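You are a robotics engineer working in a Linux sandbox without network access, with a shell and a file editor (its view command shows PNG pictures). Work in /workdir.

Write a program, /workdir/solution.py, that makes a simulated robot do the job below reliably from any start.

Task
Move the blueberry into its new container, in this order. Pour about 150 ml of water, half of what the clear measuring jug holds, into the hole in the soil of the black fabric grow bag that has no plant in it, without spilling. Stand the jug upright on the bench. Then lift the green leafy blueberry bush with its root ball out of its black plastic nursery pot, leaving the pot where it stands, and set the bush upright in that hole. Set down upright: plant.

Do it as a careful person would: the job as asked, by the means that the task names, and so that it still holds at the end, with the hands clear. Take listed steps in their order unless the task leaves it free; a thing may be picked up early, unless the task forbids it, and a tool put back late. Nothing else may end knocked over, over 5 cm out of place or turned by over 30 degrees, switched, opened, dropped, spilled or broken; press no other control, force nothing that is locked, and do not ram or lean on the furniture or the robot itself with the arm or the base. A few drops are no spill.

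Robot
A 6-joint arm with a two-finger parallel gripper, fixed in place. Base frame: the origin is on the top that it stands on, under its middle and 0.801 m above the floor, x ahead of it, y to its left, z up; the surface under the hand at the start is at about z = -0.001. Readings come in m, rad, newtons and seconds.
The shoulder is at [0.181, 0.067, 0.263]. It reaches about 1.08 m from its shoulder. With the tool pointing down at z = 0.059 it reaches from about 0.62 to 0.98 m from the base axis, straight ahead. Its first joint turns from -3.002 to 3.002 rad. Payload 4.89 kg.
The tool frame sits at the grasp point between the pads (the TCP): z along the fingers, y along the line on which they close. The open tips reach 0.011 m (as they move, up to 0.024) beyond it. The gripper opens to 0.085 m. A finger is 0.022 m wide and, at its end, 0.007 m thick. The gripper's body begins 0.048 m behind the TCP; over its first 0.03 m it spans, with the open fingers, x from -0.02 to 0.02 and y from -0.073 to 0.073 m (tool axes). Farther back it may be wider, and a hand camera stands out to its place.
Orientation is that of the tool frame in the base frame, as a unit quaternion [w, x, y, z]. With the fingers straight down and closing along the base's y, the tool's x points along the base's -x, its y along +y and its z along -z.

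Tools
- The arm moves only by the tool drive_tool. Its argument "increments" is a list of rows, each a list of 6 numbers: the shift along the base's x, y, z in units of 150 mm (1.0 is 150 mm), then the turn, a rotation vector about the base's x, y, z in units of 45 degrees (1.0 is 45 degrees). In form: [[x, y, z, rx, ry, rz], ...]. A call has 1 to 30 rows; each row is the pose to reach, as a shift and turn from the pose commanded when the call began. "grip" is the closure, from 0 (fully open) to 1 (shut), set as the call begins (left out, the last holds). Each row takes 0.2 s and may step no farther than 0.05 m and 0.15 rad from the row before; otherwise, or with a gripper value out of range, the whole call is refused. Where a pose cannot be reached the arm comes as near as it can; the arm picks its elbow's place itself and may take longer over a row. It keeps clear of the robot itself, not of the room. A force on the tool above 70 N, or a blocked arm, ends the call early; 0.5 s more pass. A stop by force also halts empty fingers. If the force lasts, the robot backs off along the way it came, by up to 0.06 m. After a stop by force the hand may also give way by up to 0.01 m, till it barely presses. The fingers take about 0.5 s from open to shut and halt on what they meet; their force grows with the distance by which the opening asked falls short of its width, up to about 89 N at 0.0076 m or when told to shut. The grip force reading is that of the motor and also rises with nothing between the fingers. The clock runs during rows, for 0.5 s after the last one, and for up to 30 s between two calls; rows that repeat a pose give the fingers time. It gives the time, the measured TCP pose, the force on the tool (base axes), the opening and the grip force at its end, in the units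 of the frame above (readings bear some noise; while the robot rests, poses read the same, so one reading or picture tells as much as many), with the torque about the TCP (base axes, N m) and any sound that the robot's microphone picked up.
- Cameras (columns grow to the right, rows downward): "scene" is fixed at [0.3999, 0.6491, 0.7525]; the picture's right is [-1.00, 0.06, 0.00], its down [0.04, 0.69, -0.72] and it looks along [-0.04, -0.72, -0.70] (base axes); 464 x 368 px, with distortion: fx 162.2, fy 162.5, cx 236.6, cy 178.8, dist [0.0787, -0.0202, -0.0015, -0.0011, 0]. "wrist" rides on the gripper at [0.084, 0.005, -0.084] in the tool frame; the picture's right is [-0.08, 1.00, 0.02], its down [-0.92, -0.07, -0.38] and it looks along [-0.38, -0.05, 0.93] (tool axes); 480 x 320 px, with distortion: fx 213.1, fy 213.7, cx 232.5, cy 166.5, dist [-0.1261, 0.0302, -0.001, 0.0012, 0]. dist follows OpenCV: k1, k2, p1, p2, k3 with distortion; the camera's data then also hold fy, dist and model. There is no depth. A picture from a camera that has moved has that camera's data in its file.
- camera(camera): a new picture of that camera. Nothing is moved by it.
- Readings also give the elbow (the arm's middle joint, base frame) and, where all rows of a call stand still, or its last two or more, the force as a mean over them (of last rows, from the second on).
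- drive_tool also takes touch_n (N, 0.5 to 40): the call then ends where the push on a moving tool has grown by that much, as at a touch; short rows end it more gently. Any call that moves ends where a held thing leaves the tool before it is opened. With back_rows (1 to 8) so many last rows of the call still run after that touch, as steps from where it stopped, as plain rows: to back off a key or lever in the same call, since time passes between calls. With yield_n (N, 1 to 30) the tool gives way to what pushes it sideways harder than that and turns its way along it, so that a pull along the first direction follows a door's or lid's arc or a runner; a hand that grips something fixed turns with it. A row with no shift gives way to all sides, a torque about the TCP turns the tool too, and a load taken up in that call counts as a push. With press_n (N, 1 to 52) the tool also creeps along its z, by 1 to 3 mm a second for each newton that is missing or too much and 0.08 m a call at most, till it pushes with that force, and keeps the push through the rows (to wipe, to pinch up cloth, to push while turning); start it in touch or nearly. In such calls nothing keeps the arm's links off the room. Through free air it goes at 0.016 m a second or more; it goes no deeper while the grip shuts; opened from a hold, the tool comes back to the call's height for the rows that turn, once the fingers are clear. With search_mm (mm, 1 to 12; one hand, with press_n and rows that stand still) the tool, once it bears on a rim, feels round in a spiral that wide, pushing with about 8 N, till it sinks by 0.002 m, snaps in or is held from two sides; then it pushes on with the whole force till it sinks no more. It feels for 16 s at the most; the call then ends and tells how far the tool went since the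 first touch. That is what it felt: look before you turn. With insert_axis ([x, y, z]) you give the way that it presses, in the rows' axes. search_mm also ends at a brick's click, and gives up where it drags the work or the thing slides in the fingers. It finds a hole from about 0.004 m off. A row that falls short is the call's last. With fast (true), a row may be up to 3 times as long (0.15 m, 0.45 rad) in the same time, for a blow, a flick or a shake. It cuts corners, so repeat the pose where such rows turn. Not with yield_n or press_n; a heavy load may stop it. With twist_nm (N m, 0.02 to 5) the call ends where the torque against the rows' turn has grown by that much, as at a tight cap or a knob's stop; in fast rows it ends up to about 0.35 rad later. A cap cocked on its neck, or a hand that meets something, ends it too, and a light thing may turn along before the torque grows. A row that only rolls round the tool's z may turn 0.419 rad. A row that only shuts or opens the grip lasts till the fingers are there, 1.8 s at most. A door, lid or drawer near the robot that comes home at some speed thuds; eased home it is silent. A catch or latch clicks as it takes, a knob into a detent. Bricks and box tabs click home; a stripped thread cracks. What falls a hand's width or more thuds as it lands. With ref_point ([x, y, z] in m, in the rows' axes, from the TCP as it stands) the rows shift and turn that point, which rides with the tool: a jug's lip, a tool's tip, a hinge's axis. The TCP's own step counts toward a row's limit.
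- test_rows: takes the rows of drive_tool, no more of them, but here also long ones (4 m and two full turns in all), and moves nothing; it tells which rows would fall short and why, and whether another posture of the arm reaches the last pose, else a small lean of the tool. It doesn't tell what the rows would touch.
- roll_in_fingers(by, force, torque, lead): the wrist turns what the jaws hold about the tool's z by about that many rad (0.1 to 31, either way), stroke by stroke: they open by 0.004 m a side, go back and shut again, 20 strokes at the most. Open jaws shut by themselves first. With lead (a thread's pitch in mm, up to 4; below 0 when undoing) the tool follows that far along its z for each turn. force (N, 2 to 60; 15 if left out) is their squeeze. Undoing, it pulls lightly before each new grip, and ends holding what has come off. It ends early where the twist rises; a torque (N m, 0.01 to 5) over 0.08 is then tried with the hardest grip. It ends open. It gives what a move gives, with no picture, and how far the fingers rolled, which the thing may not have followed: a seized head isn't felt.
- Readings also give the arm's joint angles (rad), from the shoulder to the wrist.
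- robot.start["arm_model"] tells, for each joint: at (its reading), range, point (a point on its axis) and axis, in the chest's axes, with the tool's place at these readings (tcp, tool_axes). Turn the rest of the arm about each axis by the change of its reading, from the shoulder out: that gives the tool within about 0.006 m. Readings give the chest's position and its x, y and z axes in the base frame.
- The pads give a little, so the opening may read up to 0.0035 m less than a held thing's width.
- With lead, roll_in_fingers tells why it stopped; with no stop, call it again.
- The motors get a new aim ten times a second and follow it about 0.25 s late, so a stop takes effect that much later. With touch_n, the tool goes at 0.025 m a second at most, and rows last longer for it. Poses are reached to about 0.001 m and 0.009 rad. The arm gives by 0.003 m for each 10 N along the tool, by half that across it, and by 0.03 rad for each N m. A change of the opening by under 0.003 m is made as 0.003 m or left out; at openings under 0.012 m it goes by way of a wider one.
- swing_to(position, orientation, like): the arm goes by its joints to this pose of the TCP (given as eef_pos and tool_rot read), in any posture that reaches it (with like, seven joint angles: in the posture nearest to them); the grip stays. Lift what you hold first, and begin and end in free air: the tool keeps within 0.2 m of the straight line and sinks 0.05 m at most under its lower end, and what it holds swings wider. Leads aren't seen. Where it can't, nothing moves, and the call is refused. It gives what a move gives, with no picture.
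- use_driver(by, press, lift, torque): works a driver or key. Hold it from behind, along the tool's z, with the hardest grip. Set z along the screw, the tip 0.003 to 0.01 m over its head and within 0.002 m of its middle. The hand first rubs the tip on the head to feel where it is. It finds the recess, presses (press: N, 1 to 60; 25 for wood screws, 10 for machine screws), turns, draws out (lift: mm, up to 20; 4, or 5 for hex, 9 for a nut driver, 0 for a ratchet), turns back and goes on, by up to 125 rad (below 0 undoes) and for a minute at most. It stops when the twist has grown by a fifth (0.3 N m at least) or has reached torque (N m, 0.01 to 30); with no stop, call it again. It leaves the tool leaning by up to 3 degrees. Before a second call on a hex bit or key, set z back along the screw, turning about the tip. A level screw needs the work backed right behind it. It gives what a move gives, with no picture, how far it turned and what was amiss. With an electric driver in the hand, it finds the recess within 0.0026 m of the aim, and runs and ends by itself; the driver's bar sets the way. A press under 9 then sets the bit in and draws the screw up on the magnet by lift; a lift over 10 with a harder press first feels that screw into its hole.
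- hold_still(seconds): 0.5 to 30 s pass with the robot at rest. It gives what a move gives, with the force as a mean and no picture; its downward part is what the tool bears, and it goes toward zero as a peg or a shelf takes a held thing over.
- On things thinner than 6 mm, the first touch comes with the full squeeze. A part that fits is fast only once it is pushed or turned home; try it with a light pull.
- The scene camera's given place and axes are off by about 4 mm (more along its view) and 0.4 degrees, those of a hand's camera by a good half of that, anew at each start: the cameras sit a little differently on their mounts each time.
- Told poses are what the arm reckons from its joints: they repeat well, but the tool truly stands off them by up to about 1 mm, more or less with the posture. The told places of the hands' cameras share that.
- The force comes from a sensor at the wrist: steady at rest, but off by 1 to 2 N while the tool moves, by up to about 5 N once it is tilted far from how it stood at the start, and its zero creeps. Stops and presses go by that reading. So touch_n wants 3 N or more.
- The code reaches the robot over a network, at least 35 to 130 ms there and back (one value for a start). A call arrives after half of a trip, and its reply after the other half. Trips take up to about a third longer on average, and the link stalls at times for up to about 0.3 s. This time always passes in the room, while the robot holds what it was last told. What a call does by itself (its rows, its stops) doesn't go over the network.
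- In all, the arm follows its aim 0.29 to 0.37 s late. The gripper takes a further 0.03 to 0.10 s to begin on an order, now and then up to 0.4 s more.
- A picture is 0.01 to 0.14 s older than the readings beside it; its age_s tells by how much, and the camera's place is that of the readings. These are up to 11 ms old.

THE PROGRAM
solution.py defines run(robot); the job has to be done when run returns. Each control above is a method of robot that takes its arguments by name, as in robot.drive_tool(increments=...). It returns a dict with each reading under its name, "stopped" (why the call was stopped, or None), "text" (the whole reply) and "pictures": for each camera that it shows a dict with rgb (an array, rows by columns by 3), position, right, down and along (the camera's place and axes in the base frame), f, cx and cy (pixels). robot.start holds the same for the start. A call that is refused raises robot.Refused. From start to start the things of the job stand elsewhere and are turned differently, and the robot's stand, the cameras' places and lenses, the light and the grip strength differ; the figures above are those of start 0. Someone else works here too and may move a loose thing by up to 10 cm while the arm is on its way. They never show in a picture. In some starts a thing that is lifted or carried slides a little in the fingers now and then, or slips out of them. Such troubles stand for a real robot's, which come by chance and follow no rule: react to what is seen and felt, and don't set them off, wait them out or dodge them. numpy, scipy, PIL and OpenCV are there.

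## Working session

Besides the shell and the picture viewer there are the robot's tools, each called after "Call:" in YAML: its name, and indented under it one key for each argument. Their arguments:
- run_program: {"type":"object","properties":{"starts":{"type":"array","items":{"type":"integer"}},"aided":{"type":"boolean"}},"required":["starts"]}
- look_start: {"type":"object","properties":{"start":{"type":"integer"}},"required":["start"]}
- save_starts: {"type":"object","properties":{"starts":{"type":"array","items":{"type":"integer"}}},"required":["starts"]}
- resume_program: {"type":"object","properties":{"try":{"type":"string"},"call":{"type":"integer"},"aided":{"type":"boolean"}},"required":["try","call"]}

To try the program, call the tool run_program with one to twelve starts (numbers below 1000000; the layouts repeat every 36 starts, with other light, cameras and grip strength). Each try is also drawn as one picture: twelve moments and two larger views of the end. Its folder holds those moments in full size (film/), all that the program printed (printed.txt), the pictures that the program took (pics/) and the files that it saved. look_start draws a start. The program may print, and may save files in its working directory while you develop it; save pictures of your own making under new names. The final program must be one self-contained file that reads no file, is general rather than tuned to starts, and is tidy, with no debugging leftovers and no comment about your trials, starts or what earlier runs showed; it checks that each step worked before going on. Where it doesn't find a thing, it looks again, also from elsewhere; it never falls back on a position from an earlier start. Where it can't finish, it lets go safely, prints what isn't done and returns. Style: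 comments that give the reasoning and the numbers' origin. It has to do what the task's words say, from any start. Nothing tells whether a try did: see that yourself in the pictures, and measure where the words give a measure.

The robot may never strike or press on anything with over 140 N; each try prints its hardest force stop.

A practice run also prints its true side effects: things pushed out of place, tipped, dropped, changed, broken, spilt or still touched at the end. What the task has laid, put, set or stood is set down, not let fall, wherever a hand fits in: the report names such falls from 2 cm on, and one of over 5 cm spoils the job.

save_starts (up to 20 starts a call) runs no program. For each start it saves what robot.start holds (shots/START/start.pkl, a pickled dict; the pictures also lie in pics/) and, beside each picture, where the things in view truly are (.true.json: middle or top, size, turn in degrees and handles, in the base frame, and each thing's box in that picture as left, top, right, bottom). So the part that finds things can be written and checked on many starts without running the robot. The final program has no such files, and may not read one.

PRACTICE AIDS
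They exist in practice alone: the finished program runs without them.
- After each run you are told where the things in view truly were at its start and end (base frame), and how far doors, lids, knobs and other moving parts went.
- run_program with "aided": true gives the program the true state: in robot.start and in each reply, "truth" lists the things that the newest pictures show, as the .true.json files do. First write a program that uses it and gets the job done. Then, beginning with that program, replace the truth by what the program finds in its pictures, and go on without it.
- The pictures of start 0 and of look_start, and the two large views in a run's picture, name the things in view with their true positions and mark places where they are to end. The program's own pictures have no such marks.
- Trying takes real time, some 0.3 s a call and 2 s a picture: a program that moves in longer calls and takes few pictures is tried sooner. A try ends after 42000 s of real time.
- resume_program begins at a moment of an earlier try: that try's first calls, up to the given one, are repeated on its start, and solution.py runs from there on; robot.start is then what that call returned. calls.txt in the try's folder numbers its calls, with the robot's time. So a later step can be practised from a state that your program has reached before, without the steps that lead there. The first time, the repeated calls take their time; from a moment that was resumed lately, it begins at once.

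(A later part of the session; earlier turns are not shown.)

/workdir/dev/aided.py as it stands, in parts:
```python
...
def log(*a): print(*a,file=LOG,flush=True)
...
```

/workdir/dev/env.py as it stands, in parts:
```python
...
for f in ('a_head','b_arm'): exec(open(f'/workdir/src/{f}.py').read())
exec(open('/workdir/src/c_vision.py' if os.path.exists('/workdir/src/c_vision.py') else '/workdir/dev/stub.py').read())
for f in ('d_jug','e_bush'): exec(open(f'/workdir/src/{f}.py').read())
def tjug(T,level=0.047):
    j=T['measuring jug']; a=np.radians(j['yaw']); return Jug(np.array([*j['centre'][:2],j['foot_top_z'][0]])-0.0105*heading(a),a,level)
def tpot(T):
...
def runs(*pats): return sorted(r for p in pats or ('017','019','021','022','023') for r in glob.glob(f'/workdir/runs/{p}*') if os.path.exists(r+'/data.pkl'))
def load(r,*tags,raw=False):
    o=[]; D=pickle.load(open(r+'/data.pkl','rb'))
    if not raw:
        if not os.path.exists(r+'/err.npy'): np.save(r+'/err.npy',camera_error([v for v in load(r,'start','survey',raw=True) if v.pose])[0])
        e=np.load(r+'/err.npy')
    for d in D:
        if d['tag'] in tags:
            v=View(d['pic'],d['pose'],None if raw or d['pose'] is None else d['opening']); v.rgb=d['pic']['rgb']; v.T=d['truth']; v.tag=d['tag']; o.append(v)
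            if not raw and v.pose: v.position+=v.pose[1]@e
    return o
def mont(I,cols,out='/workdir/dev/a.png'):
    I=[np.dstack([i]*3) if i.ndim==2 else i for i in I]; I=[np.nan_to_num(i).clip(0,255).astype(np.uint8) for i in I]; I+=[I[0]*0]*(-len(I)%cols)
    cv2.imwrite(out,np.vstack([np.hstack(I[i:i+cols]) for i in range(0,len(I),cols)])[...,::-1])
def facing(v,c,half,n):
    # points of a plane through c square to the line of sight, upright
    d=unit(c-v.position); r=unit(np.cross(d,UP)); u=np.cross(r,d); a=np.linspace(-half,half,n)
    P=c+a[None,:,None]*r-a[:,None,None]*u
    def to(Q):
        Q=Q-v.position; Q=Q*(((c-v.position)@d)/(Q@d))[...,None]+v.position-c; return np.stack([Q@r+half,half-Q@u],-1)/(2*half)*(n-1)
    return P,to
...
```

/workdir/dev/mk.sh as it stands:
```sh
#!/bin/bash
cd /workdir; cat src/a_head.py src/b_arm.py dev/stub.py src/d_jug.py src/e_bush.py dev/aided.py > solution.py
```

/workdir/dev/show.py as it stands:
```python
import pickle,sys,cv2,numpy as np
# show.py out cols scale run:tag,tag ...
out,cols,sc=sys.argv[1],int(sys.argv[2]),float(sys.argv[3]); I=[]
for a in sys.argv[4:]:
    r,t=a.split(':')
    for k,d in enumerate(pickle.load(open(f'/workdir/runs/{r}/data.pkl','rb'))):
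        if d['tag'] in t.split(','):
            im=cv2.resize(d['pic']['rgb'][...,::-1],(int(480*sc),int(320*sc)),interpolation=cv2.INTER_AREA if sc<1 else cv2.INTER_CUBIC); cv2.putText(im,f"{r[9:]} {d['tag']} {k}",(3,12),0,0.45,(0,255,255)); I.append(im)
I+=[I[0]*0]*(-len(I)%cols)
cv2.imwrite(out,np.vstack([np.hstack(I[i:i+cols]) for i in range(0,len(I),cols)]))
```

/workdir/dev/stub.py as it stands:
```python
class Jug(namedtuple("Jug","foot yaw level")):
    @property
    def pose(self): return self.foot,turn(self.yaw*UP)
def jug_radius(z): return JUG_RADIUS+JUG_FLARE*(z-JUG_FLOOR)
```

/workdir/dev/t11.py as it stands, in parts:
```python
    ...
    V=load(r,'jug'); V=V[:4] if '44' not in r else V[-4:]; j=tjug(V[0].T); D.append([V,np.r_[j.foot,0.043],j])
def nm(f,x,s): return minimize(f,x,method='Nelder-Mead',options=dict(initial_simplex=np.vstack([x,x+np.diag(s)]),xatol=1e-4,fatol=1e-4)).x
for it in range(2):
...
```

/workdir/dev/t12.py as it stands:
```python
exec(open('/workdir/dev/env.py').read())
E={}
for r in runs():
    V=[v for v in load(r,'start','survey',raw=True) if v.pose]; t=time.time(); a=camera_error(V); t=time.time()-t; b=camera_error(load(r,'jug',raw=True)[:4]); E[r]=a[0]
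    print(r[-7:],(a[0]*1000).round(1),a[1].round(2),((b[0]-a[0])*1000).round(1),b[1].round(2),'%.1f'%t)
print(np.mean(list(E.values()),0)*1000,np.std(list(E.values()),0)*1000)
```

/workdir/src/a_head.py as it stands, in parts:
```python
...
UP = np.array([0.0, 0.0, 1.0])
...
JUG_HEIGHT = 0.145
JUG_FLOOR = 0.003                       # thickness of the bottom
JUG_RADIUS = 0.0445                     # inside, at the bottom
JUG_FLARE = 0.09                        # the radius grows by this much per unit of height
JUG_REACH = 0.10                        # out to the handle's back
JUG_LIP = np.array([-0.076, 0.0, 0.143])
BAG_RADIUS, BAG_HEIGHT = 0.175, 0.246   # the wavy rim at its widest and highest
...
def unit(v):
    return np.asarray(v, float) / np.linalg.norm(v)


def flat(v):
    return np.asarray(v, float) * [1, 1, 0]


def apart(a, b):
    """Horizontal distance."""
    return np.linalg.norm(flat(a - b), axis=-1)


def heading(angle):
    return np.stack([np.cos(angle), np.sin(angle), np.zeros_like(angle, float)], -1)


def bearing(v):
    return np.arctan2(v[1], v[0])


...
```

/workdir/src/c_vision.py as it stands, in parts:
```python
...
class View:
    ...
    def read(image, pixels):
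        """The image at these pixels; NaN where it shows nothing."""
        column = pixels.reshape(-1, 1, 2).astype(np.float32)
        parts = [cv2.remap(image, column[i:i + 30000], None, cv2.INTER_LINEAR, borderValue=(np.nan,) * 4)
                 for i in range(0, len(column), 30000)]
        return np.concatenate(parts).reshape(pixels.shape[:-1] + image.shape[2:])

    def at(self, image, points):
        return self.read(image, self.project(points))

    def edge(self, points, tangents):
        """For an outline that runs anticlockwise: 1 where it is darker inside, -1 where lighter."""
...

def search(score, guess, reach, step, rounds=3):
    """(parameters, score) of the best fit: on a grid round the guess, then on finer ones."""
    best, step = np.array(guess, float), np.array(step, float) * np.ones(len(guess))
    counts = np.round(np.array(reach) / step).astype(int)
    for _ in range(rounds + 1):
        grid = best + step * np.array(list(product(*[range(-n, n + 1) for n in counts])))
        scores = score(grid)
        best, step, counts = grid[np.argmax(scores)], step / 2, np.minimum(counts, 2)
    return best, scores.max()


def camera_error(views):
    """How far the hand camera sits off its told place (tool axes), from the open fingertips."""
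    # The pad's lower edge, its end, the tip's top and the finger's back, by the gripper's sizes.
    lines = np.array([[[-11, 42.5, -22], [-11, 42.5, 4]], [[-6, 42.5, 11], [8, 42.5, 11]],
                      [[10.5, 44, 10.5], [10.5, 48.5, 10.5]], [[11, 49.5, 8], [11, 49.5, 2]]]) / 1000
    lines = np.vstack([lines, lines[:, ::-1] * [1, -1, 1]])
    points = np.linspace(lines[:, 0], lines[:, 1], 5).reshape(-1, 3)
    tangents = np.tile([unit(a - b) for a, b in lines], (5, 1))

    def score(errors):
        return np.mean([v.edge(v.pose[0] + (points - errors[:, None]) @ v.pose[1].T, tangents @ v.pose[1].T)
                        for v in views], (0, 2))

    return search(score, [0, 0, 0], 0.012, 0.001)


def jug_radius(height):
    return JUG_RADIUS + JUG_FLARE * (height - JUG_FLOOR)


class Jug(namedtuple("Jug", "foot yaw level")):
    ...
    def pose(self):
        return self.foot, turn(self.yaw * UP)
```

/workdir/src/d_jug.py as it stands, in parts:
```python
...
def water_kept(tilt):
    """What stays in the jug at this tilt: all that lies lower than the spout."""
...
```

View /workdir/dev/a.png

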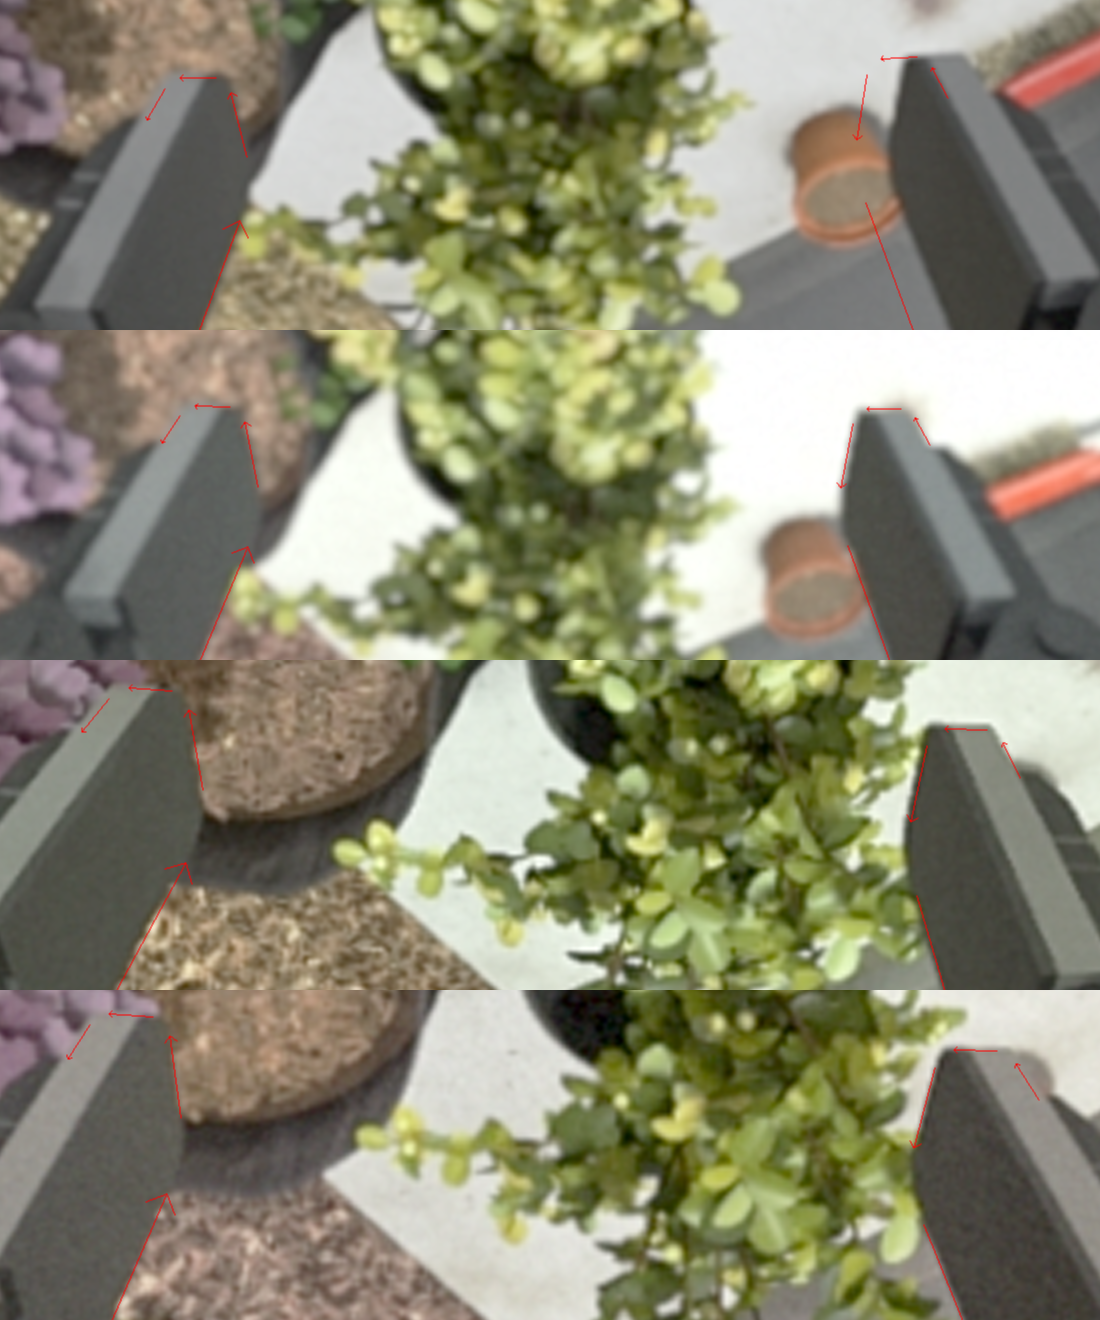

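```bash
cd /workdir && cat > dev/t13.py <<'E'
exec(open('/workdir/dev/env.py').read())
from scipy.optimize import minimize
def L(g):
    xl,xh,zt,zt2,xl2,xh2=g; h=42.5
    l=np.array([[[xl2,h,-22],[xl,h,4]],[[-5,h,zt],[8,h,zt2]],[[xh,h,8],[xh2,h,-22]],[[xh,h+1.5,zt2],[xh,h+6,zt2]]])/1000
    return np.vstack([l,l[:,::-1]*[1,-1,1]])
def parts(V,g,E):
    l=L(g); P=np.linspace(l[:,0],l[:,1],6); T=np.array([unit(a-b) for a,b in l])
    return np.mean([w.edge(w.pose[0]+(P-E[:,None,None])@w.pose[1].T,T@w.pose[1].T) for w in V],(0,2))
D=[[v for v in load(r,'start','survey','jug',raw=True) if v.pose][:7] for r in runs()]
def nm(f,x,s): return minimize(f,x,method='Nelder-Mead',options=dict(initial_simplex=np.vstack([x,x+np.diag(s)]),xatol=5e-2,fatol=1e-3)).x
g=np.array([-8.6,11,11,11,-8.6,11])
for it in range(3):
    R=[search(lambda E:parts(V,g,E).mean(1),[0,0,0],0.009,0.001) for V in D]; E=np.array([e for e,s in R])
    print(np.mean([s for e,s in R]),E.mean(0)*1000,E.std(0)*1000)
    if it<2: g=nm(lambda x:-np.mean([parts(V,x,e[None]).mean() for V,e in zip(D,E)]),g,[.5]*6); print(g)
for V,e in zip(D,E):
    e2=search(lambda E:parts(V[:3],g,E).mean(1),[0,0,0],0.012,0.001)[0]
    print((e*1000).round(1),((e2-e)*1000).round(1),parts(V,g,e[None])[0].round(2))
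E
time python3 dev/t13.py
```

```text
0.37427217909240873 [-0.208 -0.023  0.63 ] [1.646 1.594 2.206]
[-8.339 10.656 11.102 11.312 -8.389 12.804]
0.3902281781626646 [-0.199 -0.023  0.606] [1.633 1.585 2.264]
[-8.345 10.643 11.228 11.298 -8.412 15.66 ]
0.4325147863271703 [-0.19   0.019  0.574] [1.58  1.591 2.446]
[ 0.6  0.5 -5.4] [-0.2 -0.1  0.3] [0.61 0.5  0.12 0.38 0.64 0.6  0.2  0.26]
[ 0.9 -0.4  2.9] [ 0.  -0.1 -0.2] [0.66 0.73 0.28 0.52 0.46 0.46 0.23 0.33]
[-3.  -2.4 -1.1] [-0.1 -0.1  0.3] [0.74 0.63 0.25 0.4  0.65 0.7  0.19 0.15]
[-0.5  0.5  3.4] [ 0.   0.  -0.3] [0.79 0.55 0.23 0.36 0.63 0.57 0.23 0.27]
[-1.   2.  -1.6] [-0.2 -0.1  0. ] [0.68 0.81 0.28 0.64 0.55 0.69 0.25 0.31]
[1.5 2.4 1.5] [-0.1  0.   0.1] [0.63 0.48 0.13 0.41 0.44 0.54 0.12 0.22]
[-0.4  0.   5.1] [-0.1 -0.1  0.2] [0.56 0.68 0.19 0.43 0.55 0.5  0.12 0.3 ]
[-2.  -0.2 -1.5] [-0.3  0.   0.2] [0.64 0.69 0.16 0.51 0.6  0.58 0.14 0.35]
[-0.2  1.   0.1] [0.1 0.  0. ] [0.54 0.63 0.13 0.56 0.49 0.58 0.14 0.37]
[-2.5 -3.9  1.1] [0.  0.1 0. ] [0.54 0.54 0.12 0.29 0.6  0.52 0.11 0.37]
[1.4 0.2 2.6] [ 0.  -0.1  0. ] [0.64 0.72 0.19 0.49 0.49 0.61 0.13 0.42]
[-0.4  2.4 -1.9] [ 0.1 -0.1 -0.1] [0.64 0.77 0.19 0.51 0.35 0.29 0.11 0.26]
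[ 0.6 -0.1  1.4] [-0.1  0.1  0.1] [0.61 0.64 0.13 0.39 0.6  0.48 0.13 0.36]
[-0.4 -0.9 -2.4] [0.1 0.1 0. ] [0.57 0.53 0.26 0.47 0.62 0.51 0.25 0.16]
[ 1.  -1.1  4.5] [0.  0.  0.1] [0.64 0.71 0.23 0.54 0.51 0.48 0.22 0.3 ]
[-2.  -0.2 -1.5] [-0.4  0.   0.5] [0.68 0.69 0.15 0.52 0.58 0.6  0.14 0.33]
[0.5 1.  1.1] [ 0.   0.  -0.1] [0.48 0.71 0.15 0.44 0.37 0.41 0.12 0.3 ]
[-1.9 -0.6 -0.6] [ 0.  -0.1 -0.2] [0.6  0.74 0.17 0.5  0.5  0.42 0.14 0.31]
[1.6 0.2 1.8] [ 0.1 -0.1 -0.1] [0.66 0.66 0.18 0.47 0.52 0.46 0.15 0.42]
[ 1.8 -0.5  1.2] [0. 0. 0.] [0.59 0.62 0.21 0.25 0.44 0.48 0.16 0.26]
[-1.1  1.2 -1.2] [-0.2  0.   0. ] [0.62 0.72 0.15 0.4  0.43 0.3  0.14 0.37]
[-3.5  0.9  4. ] [-0.1  0.  -0.1] [0.71 0.75 0.14 0.57 0.52 0.58 0.13 0.32]
[-0.4 -2.4 -1.1] [ 0.1 -0.1  0. ] [0.64 0.65 0.17 0.6  0.47 0.56 0.14 0.45]
[ 2.4  0.4 -0.2] [-0.  0.  0.] [0.64 0.76 0.15 0.34 0.48 0.64 0.21 0.55]
[-0.5  2.6  4. ] [ 0.  -0.  -0.1] [0.68 0.67 0.2  0.56 0.62 0.48 0.13 0.22]
[-0.4 -3.3  1.1] [-0.2 -0.1  0.4] [0.69 0.66 0.18 0.33 0.63 0.58 0.2  0.31]
[ 2.8  1.1 -1.8] [ 0.  -0.1  0. ] [0.64 0.65 0.17 0.38 0.44 0.57 0.18 0.22]
real	1m10.437s
user	1m6.283s
sys	0m4.301s
```

```bash
cd /workdir && python3 - <<'E'
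s=open('src/c_vision.py').read()
a=s.index("    # The pad's lower edge"); b=s.index("    lines = np.vstack")
s=s[:a]+'''    # The outline in mm: the pad's lower edge, its end, and the top of the tip.
    lines = np.array([[[-8.4, 42.5, -22], [-8.4, 42.5, 4]], [[-5, 42.5, 11.2], [8, 42.5, 11.2]],
                      [[10.7, 44, 11.2], [10.7, 48.5, 11.2]]]) / 1000
'''+s[b:]
open('src/c_vision.py','w').write(s)
E
python3 dev/t12.py; python3 dev/t11.py
```

```text
_start0 [ 0.5  0.4 -5.4] 0.57 [ 0.5  0.2 -0.3] 0.51 0.4
start10 [ 1.  -0.5  2.4] 0.41 [-0.1  0.1  0.5] 0.61 0.3
_start3 [-3.1 -2.5 -0.9] 0.57 [ 0.3  0.1 -0.5] 0.53 0.3
start37 [-0.5  0.5  3.1] 0.43 [ 0.1 -0.1  0.1] 0.6 0.3
start38 [-1.2  1.9 -1.8] 0.61 [0.4 0.1 0.1] 0.64 0.3
start40 [1.5 2.5 1.4] 0.45 [ 0.1 -0.1 -0.1] 0.48 0.3
start41 [-0.5 -0.1  5.2] 0.55 [ 0.1  0.2 -0.1] 0.48 0.3
start42 [-2.3 -0.4 -1.4] 0.54 [ 0.4  0.1 -0.3] 0.61 0.3
start43 [-0.1  1.   0.1] 0.56 [-0.2  0.1  0. ] 0.53 0.3
start44 [-2.5 -3.8  1.1] 0.48 [ 0.  -0.1  0. ] 0.5 0.3
start45 [1.2 0.1 2.8] 0.56 [ 0.1  0.2 -0.1] 0.58 0.3
start46 [ 1.6  1.2 -4.6] 0.34 [-1.9  1.1  2.5] 0.54 0.3
start47 [0.5 0.  1.5] 0.54 [ 0.4 -0.1 -0.1] 0.53 0.3
start48 [-0.1 -0.8 -2.6] 0.44 [-0.2 -0.1  0.3] 0.5 0.3
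start49 [ 1.  -1.1  4.5] 0.51 [ 0.1  0.  -0.3] 0.55 0.3
start42 [-2.3 -0.2 -1.2] 0.54 [ 0.4 -0.1 -0.4] 0.62 0.3
start50 [0.5 1.  1. ] 0.41 [0.  0.  0.1] 0.48 0.3
start51 [-1.9 -0.8 -0.9] 0.52 [-0.1  0.2  0.4] 0.53 0.3
start52 [1.8 0.1 1.6] 0.55 [0.  0.2 0.1] 0.54 0.3
start53 [ 1.9 -0.5  1. ] 0.35 [ 0.  -0.1  0. ] 0.52 0.3
start54 [-1.2  1.1 -1.6] 0.46 [0.2 0.1 0.4] 0.5 0.3
start55 [-3.5  0.9  3.8] 0.55 [0.  0.  0.3] 0.6 0.3
start56 [-0.2 -2.5 -1.2] 0.52 [-0.2  0.1  0.2] 0.6 0.3
start57 [ 2.3  0.4 -0.1] 0.6 [0.1 0.  0. ] 0.55 0.3
start58 [-0.5  2.6  3.9] 0.5 [0. 0. 0.] 0.56 0.3
start59 [-0.6 -3.4  1.5] 0.5 [ 0.5  0.1 -0.8] 0.57 0.3
start60 [ 2.9  1.  -1.8] 0.37 [-0.1  0.1 -0.2] 0.56 0.3
[-0.148 -0.065  0.421] [1.664 1.549 2.581]
[0.0486, 0.0806, 0.0021, 0.048, 0.0595]
[0.0485, 0.0781, 0.0021, 0.0481, 0.0592]
[ 4.6 -0.1 -0. ] 41.6 [0.259 0.57  0.056 0.275 0.003]
[ 4.1 -2.2  0.2] 40.8 [0.515 0.691 0.027 0.329 0.107]
[-2.7  2.8 -2.8] 46.2 [0.421 0.529 0.07  0.293 0.121]
[ 2.6 -2.3  3.5] 37.8 [0.283 0.489 0.119 0.039 0.007]
[-0.8  2.6 -1.9] 41.1 [0.305 0.489 0.16  0.323 0.088]
[ 5.9  2.1 -0.1] 41.6 [0.216 0.573 0.131 0.218 0.05 ]
[-0.5  4.1 -3.3] 44.9 [0.321 0.589 0.13  0.228 0.1  ]
[ 4.2  0.3 -1.8] 42.4 [0.565 0.612 0.164 0.231 0.074]
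[-1.4 -5.8  1. ] 41.0 [0.307 0.335 0.155 0.26  0.058]
[ 0.1  5.1 -0.7] 41.6 [ 0.255  0.489  0.091  0.193 -0.   ]
[-0.9 -4.3  0.7] 40.8 [ 0.53   0.649  0.109  0.328 -0.006]
[-3.7 -0.2  1. ] 40.6 [ 0.4    0.589  0.126  0.166 -0.021]
[-0.8  2.5 -2.3] 41.2 [0.312 0.529 0.103 0.336 0.055]
[ 2.3 -1.5 -4.3] 45.7 [0.296 0.609 0.151 0.242 0.132]
[-4.1 -0.8 -1.2] 41.9 [0.331 0.584 0.128 0.199 0.045]
[ 3.8 -1.8 -0. ] 41.8 [0.255 0.601 0.057 0.211 0.013]
[-4.9  1.4  1.9] 40.9 [0.48  0.633 0.122 0.329 0.067]
[ 4.2 -3.8 -2.7] 44.5 [0.357 0.604 0.146 0.216 0.246]
[ 0.3 -4.8 -0.9] 41.5 [0.394 0.624 0.178 0.232 0.051]
[-1.9  3.4  0.6] 41.3 [ 0.214  0.551  0.121  0.236 -0.024]
[ 0.2  3.5 -2. ] 44.0 [0.269 0.42  0.066 0.115 0.045]
[-4.6 -0.4 -2.8] 44.6 [0.433 0.606 0.071 0.192 0.164]
[ 2.5 -4.8  0.8] 41.5 [0.306 0.568 0.122 0.188 0.01 ]
[-2.1  3.6  0.7] 40.8 [0.397 0.505 0.164 0.194 0.012]
[0.147, 0.086, 0.035]
[0.1465, 0.1187, 0.093, 0.0632, 0.0317]
```

```bash
cd /workdir && rm runs/*/err.npy; sed -i "s/load(r,'start','survey',raw=True) if v.pose\])\[0\])/load(r,'start','survey','jug',raw=True) if v.pose][:7])[0])/" dev/env.py && cat > dev/t14.py <<'E'
s=open('/workdir/dev/t11.py').read(); exec(s[:s.index('for it in')])
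G=np.array([0.0485,0.079,0.0021,0.048,0.06])
for d in D:
    j=d[2]; d[1]=search(lambda P:np.array([parts(d[0],p,G)[:2].sum() for p in P]),np.r_[j.foot,0.0415],[0.006,0.006,0,0.002],0.002,2)[0]
    print((j.pose[1].T@(d[1][:3]-j.foot)*1000).round(1),(d[1][3]*1000).round(1),end=' | ')
pickle.dump([d[1] for d in D],open('/workdir/dev/jugfit.pkl','wb'))
I=[]
for V,p,j in D[::2]:
    v=V[1]; P,to=facing(v,p[:3]+0.075*UP,0.115,400); im=np.ascontiguousarray(np.nan_to_num(np.exp(v.at(v.colour,P))*330-100).clip(0,255).astype(np.uint8))
    for z,r in ((0,0.0485),(p[3],0.0497),(0.145,0.06)):
        for q in to(p[:3]+z*UP+r*heading(np.linspace(0,6.28,20))): cv2.circle(im,tuple(q.round().astype(int)),1,(255,0,255),-1)
    I.append(im)
mont(I,4)
E
python3 dev/t14.py
```

```text
[-4.5  0.1  0. ] 42.0 | [-4.   0.4  0. ] 41.0 | [-2.7 -2.8  0. ] 43.5 | [-2.9  0.4  0. ] 41.5 | [-3.6 -1.5  0. ] 40.0 | [-5.6 -1.7  0. ] 42.0 | [-4.  -0.3  0. ] 42.0 | [-2.5 -0.9  0. ] 42.0 | [-4.7 -0.4  0. ] 41.5 | [-5.5  0.5  0. ] 41.0 | [-4.6 -0.4  0. ] 41.5 | [-3.5 -0.4  0. ] 41.5 | [-3.  -1.2  0. ] 39.5 | [-2.4  0.6  0. ] 42.0 | [-4.9  0.9  0. ] 41.5 | [-3.9  2.2  0. ] 42.0 | [-5.  -0.8  0. ] 43.0 | [-4.5 -0.8  0. ] 42.5 | [-5.   0.1  0. ] 41.0 | [-4.6 -0.2  0. ] 42.5 | [-3.5  0.3  0. ] 42.0 | [-4.8 -1.4  0. ] 42.5 | [-4.9 -0.2  0. ] 42.5 | [-4.   0.6  0. ] 42.0 | 
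```

View /workdir/dev/a.png

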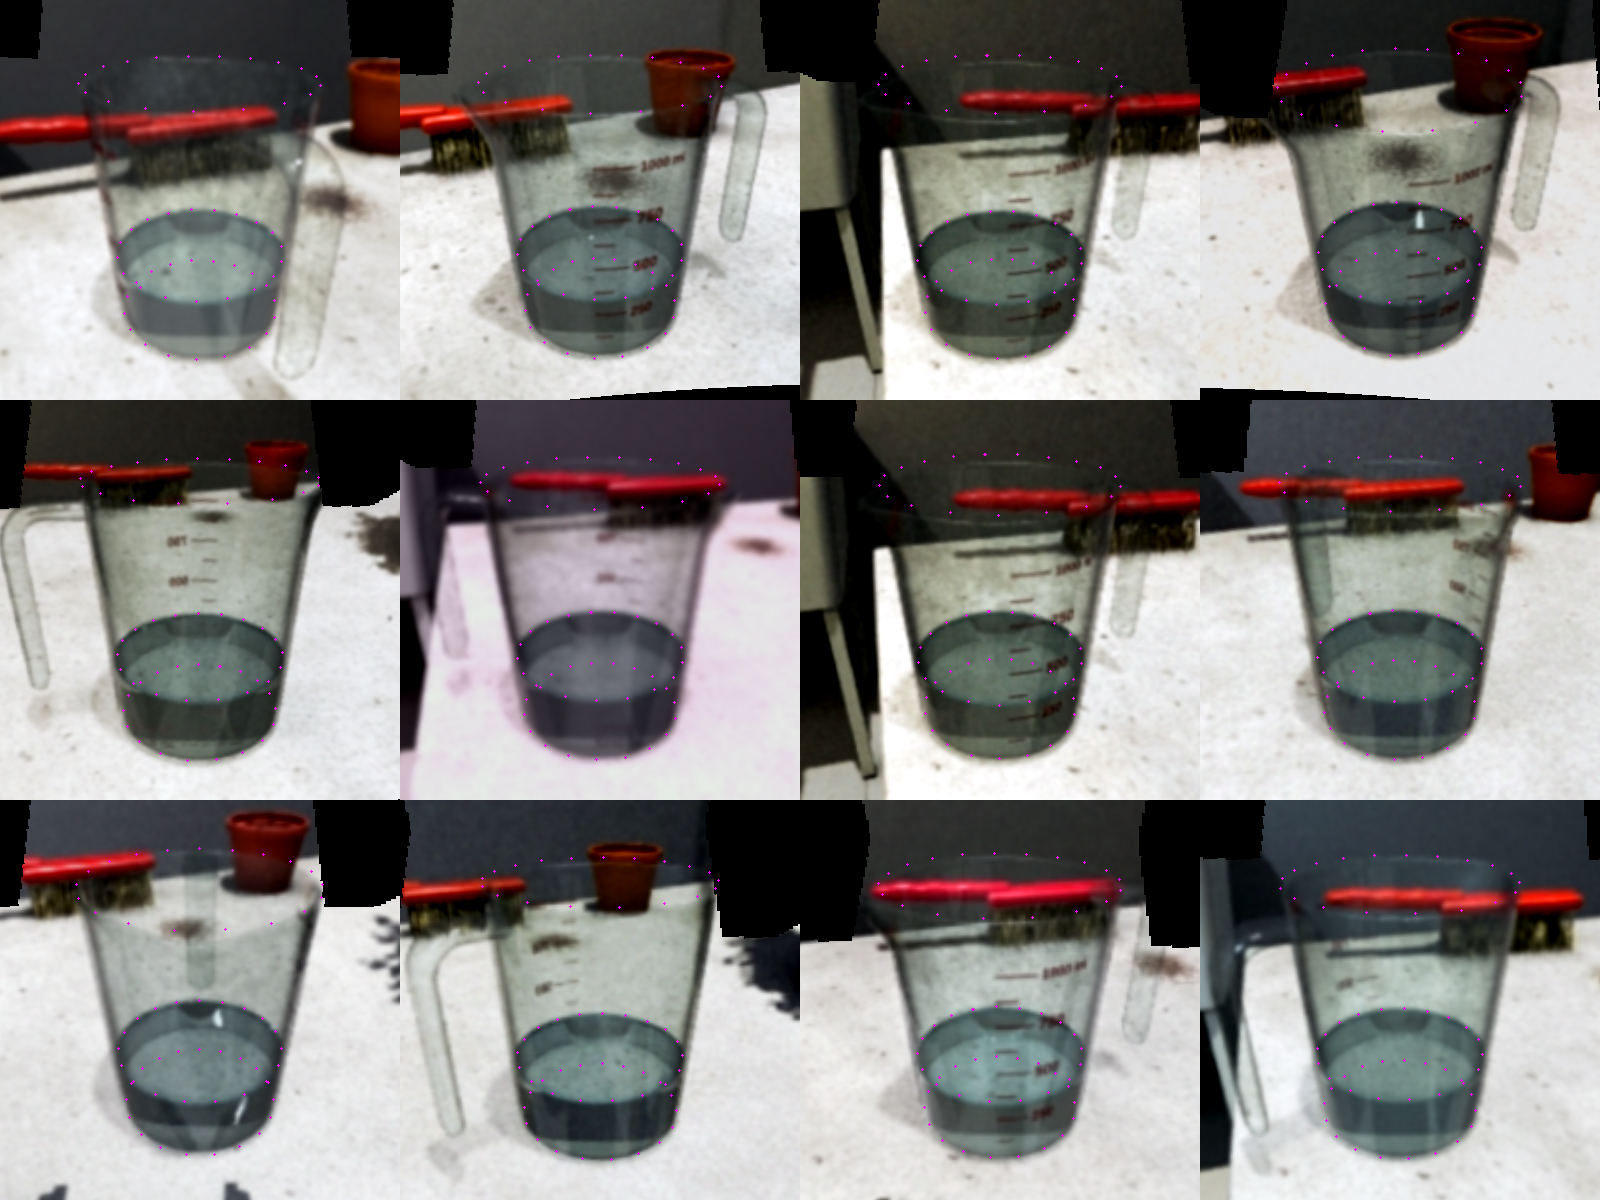

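```bash
cd /workdir && sed -i 's/0\.0105\*heading/0.0146*heading/' dev/env.py dev/aided.py && python3 dev/show.py dev/a.png 4 0.95 017_start10:start,survey 017_start3:start,survey 021_start53:start,survey 021_start60:start,survey
```

```text
(no output)
```

View /workdir/dev/a.png

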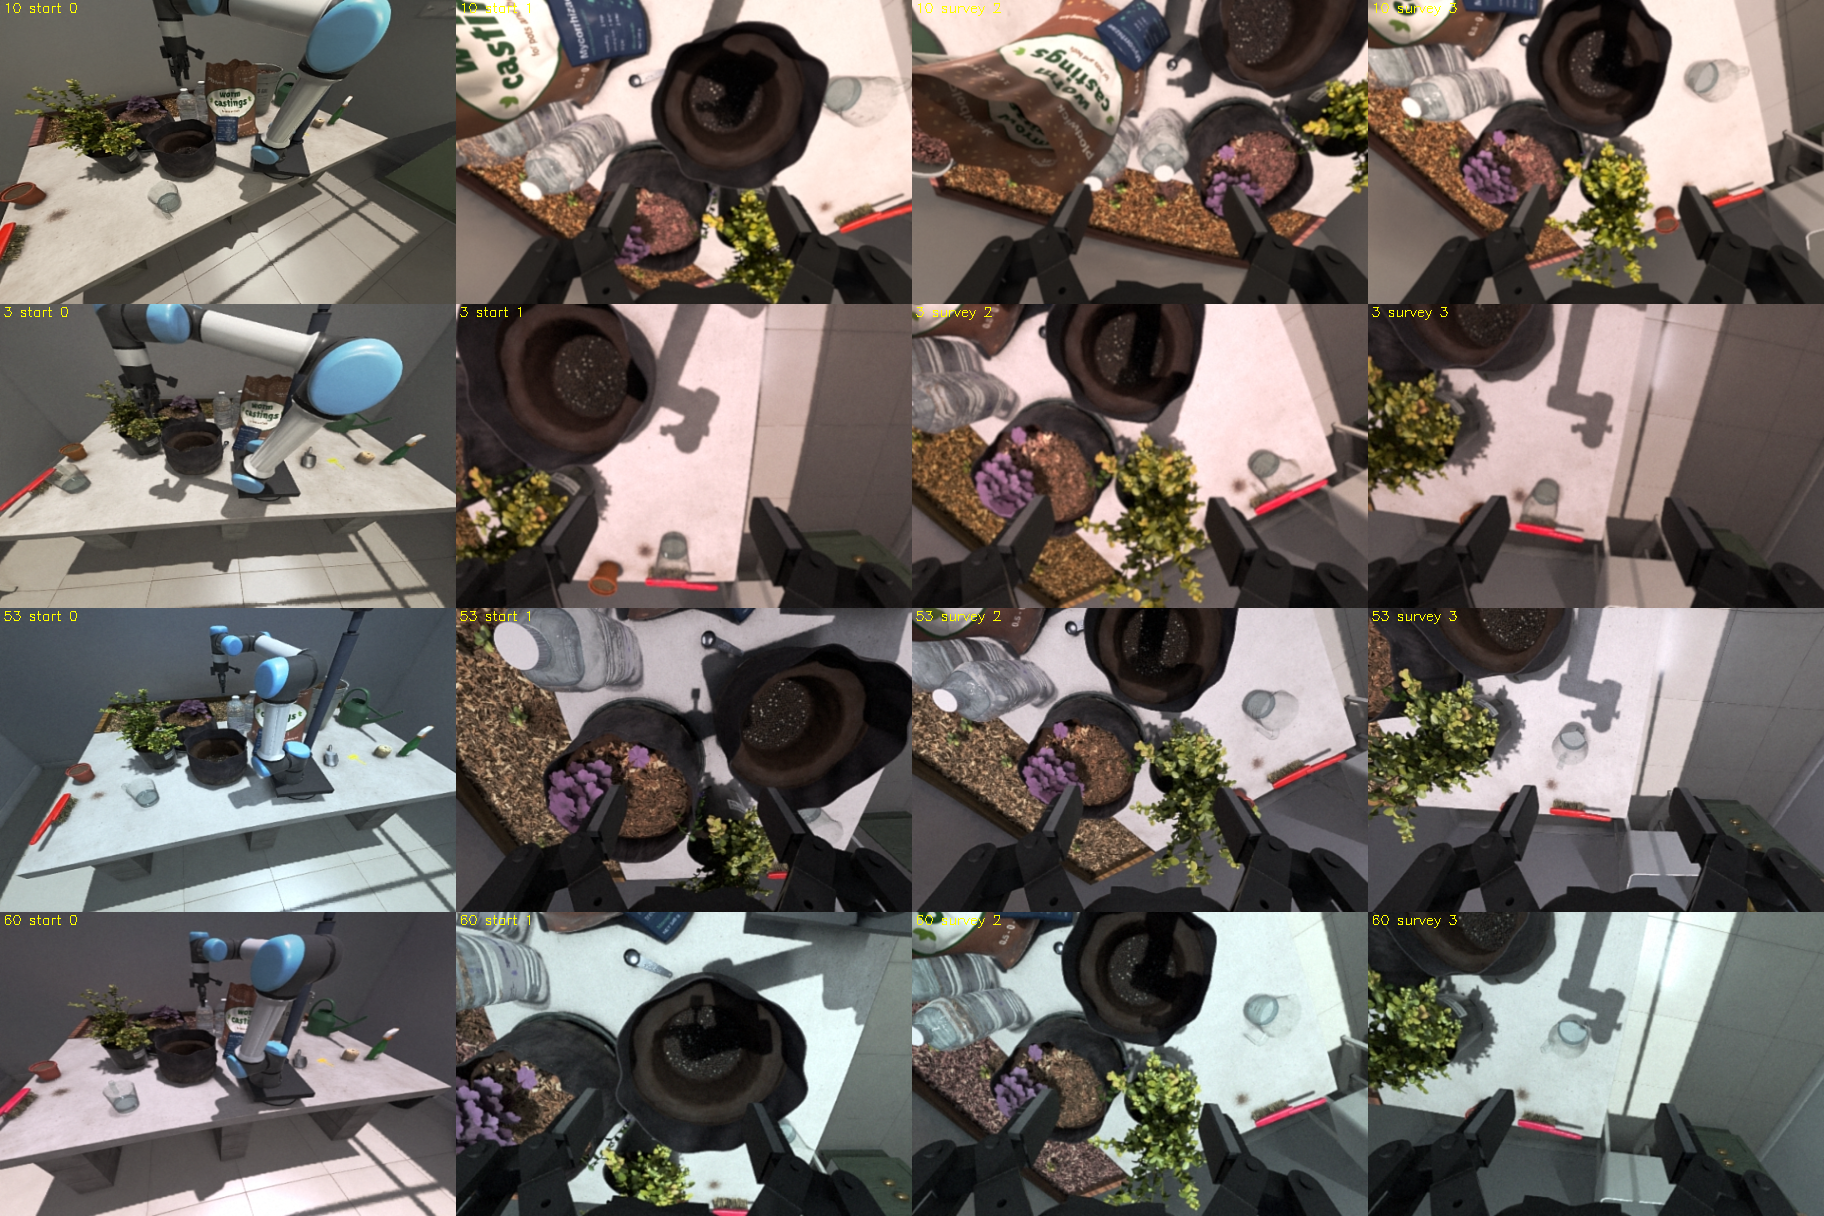

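```bash
cd /workdir && python3 - <<'E'
s=open('src/a_head.py').read()
s=s.replace('''JUG_FLOOR = 0.003                       # thickness of the bottom
JUG_RADIUS = 0.0445                     # inside, at the bottom
JUG_FLARE = 0.09 ''','''JUG_WALL = 0.002                        # thickness of wall and bottom
JUG_RADIUS = 0.0464                     # inside, at the bottom
JUG_FLARE = 0.08 ''').replace('-0.076, 0.0, 0.143','-0.072, 0.0, 0.143')
open('src/a_head.py','w').write(s)
s=open('src/d_jug.py').read().replace('JUG_FLOOR','JUG_WALL'); open('src/d_jug.py','w').write(s)
s=open('src/c_vision.py').read()
a=s.index('\n\ndef search')
s=s[:a]+'''
    def azimuths(self, places):
        """For each place, the direction in which the camera stands."""
        return bearing((self.position - places).T)[:, None]

    def arc(self, centres, radius, middle=0.0, half=np.pi):
        """The edge along part of level circles; middle is 0 for the near side, pi for the far one."""
        angles = self.azimuths(centres) + middle + np.linspace(-half, half, int(14 * half))
        points = centres[:, None] + np.reshape(radius, (-1, 1, 1)) * heading(angles)
        return self.edge(points, heading(angles + np.pi / 2)).mean(1)

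    def flanks(self, feet, radius, flare, low, high):
        """The edges, right and left, along the outline of upright cones between two heights."""
        z = np.linspace(low, high, 12)[:, None]
        at_eye = radius + flare * (self.position[2] - feet[:, 2])
        grazing = np.arccos(np.clip(at_eye / apart(self.position, feet), -1, 1))[:, None]
        outs = [(side, heading(self.azimuths(feet) + side * grazing)) for side in (1, -1)]
        return np.array([self.edge(feet[:, None] + (radius + flare * z) * out + z * UP,
                                   side * (UP + flare * out)).mean(1) for side, out in outs])
'''+s[a:]
s=s.replace("return JUG_RADIUS + JUG_FLARE * (height - JUG_FLOOR)","return JUG_RADIUS + JUG_FLARE * height")
open('src/c_vision.py','w').write(s)
E
cat > dev/t15.py <<'E'
exec(open('/workdir/dev/env.py').read())
import re
def vol(level):
    a,b=jug_radius(JUG_WALL),jug_radius(level); return 1e6*np.pi*(level-JUG_WALL)*(a*a+a*b+b*b)/3
def sc(V,P,wb=0):
    f=P[:,:3]; W=flat(f)+P[:,3:]*UP; r=jug_radius(P[:,3]-P[:,2])
    return np.mean([v.flanks(f,JUG_RADIUS+JUG_WALL,JUG_FLARE,0.01,0.12).mean(0)+v.arc(W,r,np.pi,1.4)-0.5*v.arc(W,r,0,1.0) for v in V],0)
dz=np.arange(-6,9,1)/1000; F={}
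for r in runs('019','021'):
    if '44' in r: continue
    V=load(r,'jug')[:4]; j=tjug(V[0].T); p=search(lambda P:sc(V,P),np.r_[j.foot,j.foot[2]+0.04],[0.006,0.006,0,0.02],0.002)[0]
    W=load(r,'jug2')[-4:]; k=tjug(W[0].T); q,s=search(lambda P:sc(W,P),np.r_[k.foot,k.foot[2]+0.03],[0.006,0.006,0,0.024],0.002)
    t=re.findall(r'POUR (\S+) (\S+)',open(r+'/log.txt').read()); C=pickle.load(open(r+'/calls.pkl','rb')); tt=max(c['truth']['measuring jug']['tilt'] for c in C)
    F[r]=(p,q)
    print(r[-7:],len(t),'%.1f %4.0f true %.0f'%(float(t[-1][0]),float(t[-1][1]),tt),'%.0f -> %.0f model %.0f'%(vol(p[3]-p[2]),vol(q[3]-q[2]),water_kept(np.radians(float(t[-1][0])))),s.round(2),((q[:2]-k.foot[:2])*1000).round(1),
      [(round(1000*dz[np.argmax(b)]),round(float(b.max()),1)) for b in [v.arc(p[:3]+dz[:,None]*UP,0.0484,0,1.1) for v in V]])
pickle.dump(F,open('/workdir/dev/jugfit.pkl','wb'))
E
python3 dev/t15.py
```

```text
Traceback (most recent call last):
  File "/workdir/dev/t15.py", line 13, in <module>
    t=re.findall(r'POUR (\S+) (\S+)',open(r+'/log.txt').read()); C=pickle.load(open(r+'/calls.pkl','rb')); tt=max(c['truth']['measuring jug']['tilt'] for c in C)
                                                                               ~~~~^^^^^^^^^^^^^^^^^^^^^
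FileNotFoundError: [Errno 2] No such file or directory: '/workdir/runs/019_start37/calls.pkl'
```

```bash
cd /workdir && sed -i "s/C=pickle.load(open(r+'\/calls.pkl','rb')); tt=max(c\['truth'\]\['measuring jug'\]\['tilt'\] for c in C)/tt=max([float(x) for x in re.findall(r', (\\\\d+\\\\.?\\\\d*)\\\\)',open(r+'\/log.txt').read())])/" dev/t15.py && python3 dev/t15.py
```

```text
start37 1 67.8  -65 true 63 290 -> 228 model 188 0.86 [0.5 0.3] [(8, 0.1), (0, 0.7), (1, 0.4), (8, 0.1)]
start38 1 67.8  -65 true 67 284 -> 163 model 188 1.14 [0.2 0. ] [(-1, 0.1), (1, 0.8), (-1, 0.4), (8, 0.1)]
start40 1 65.8  -90 true 65 303 -> 204 model 224 0.87 [-2.8 -0.5] [(-2, 0.4), (4, 0.7), (0, 0.4), (-6, 0.4)]
start41 1 69.8   65 true 70 288 -> 137 model 154 0.81 [-0.2 -0.3] [(8, 0.0), (0, 0.6), (0, 0.1), (8, 0.1)]
start42 1 66.8  -65 true 66 274 -> 170 model 206 0.89 [-1.2 -1. ] [(-5, 0.3), (0, 0.7), (-3, 0.4), (8, 0.2)]
start43 1 68.8  -65 true 68 288 -> 156 model 171 0.77 [3.  2.2] [(8, 0.0), (0, 0.6), (-2, 0.4), (8, 0.1)]
start45 1 70.8  -65 true 70 288 -> 126 model 138 1.21 [-1.5  1.3] [(-6, 0.1), (0, 0.7), (1, 0.5), (-6, 0.3)]
start46 1 67.8  -65 true 67 288 -> 172 model 188 0.98 [0.8 0.2] [(-6, 0.5), (1, 0.7), (-1, 0.6), (8, -0.0)]
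start47 1 69.8  -65 true 66 286 -> 176 model 154 0.8 [0.2 1.5] [(8, 0.1), (0, 0.6), (0, 0.2), (8, 0.0)]
start48 1 70.8   65 true 68 290 -> 165 model 138 1.14 [ 0.2 -1.3] [(8, 0.0), (1, 0.8), (-1, 0.6), (8, 0.0)]
start49 1 65.8   65 true 65 288 -> 200 model 224 0.99 [ 0.  -0.5] [(8, -0.0), (0, 0.7), (1, 0.2), (-3, 0.1)]
start42 1 66.8  -65 true 66 274 -> 165 model 206 0.92 [-1.7 -0.8] [(-6, 0.1), (0, 0.7), (-2, 0.5), (8, 0.1)]
start50 1 64.8  -65 true 64 292 -> 208 model 242 0.96 [-1.5 -0.3] [(-6, 0.4), (1, 0.6), (-1, 0.4), (-6, 0.1)]
start51 1 65.8  -65 true 65 284 -> 191 model 224 1.03 [-0.2  0.8] [(-6, 0.0), (0, 0.7), (-4, 0.2), (1, 0.2)]
start52 1 64.8  -65 true 64 290 -> 219 model 242 0.8 [-0.2 -1. ] [(0, -0.1), (0, 0.6), (0, 0.3), (8, 0.0)]
start53 1 68.8   65 true 68 297 -> 165 model 171 1.13 [-0.5  0.3] [(-5, 0.5), (3, 0.7), (1, 0.4), (-6, 0.0)]
start54 1 64.8  -65 true 64 295 -> 223 model 242 1.06 [ 0.2 -0.5] [(-6, 0.3), (1, 0.7), (-1, 0.3), (-6, 0.0)]
start55 1 67.8  -65 true 67 282 -> 167 model 188 1.1 [-0.2 -0.3] [(-6, 0.1), (0, 0.7), (-3, 0.4), (8, 0.1)]
start56 1 65.8 -110 true 66 290 -> 191 model 224 0.74 [-0.2  0. ] [(8, 0.1), (0, 0.6), (1, 0.2), (8, 0.2)]
start57 1 66.8  -65 true 67 295 -> 183 model 206 0.73 [0. 0.] [(3, -0.0), (0, 0.7), (3, 0.1), (8, 0.0)]
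start58 1 66.8  -90 true 66 295 -> 183 model 206 1.03 [-1.5 -0.3] [(-6, 0.4), (2, 0.7), (0, 0.3), (-6, -0.1)]
start59 1 64.8   90 true 64 294 -> 221 model 242 0.93 [ 1.5 -0.5] [(8, -0.0), (0, 0.7), (1, 0.2), (8, 0.1)]
start60 1 70.8   65 true 70 290 -> 134 model 138 0.89 [-0.8  0.8] [(-6, 0.1), (1, 0.7), (-2, 0.2), (-6, 0.0)]
```

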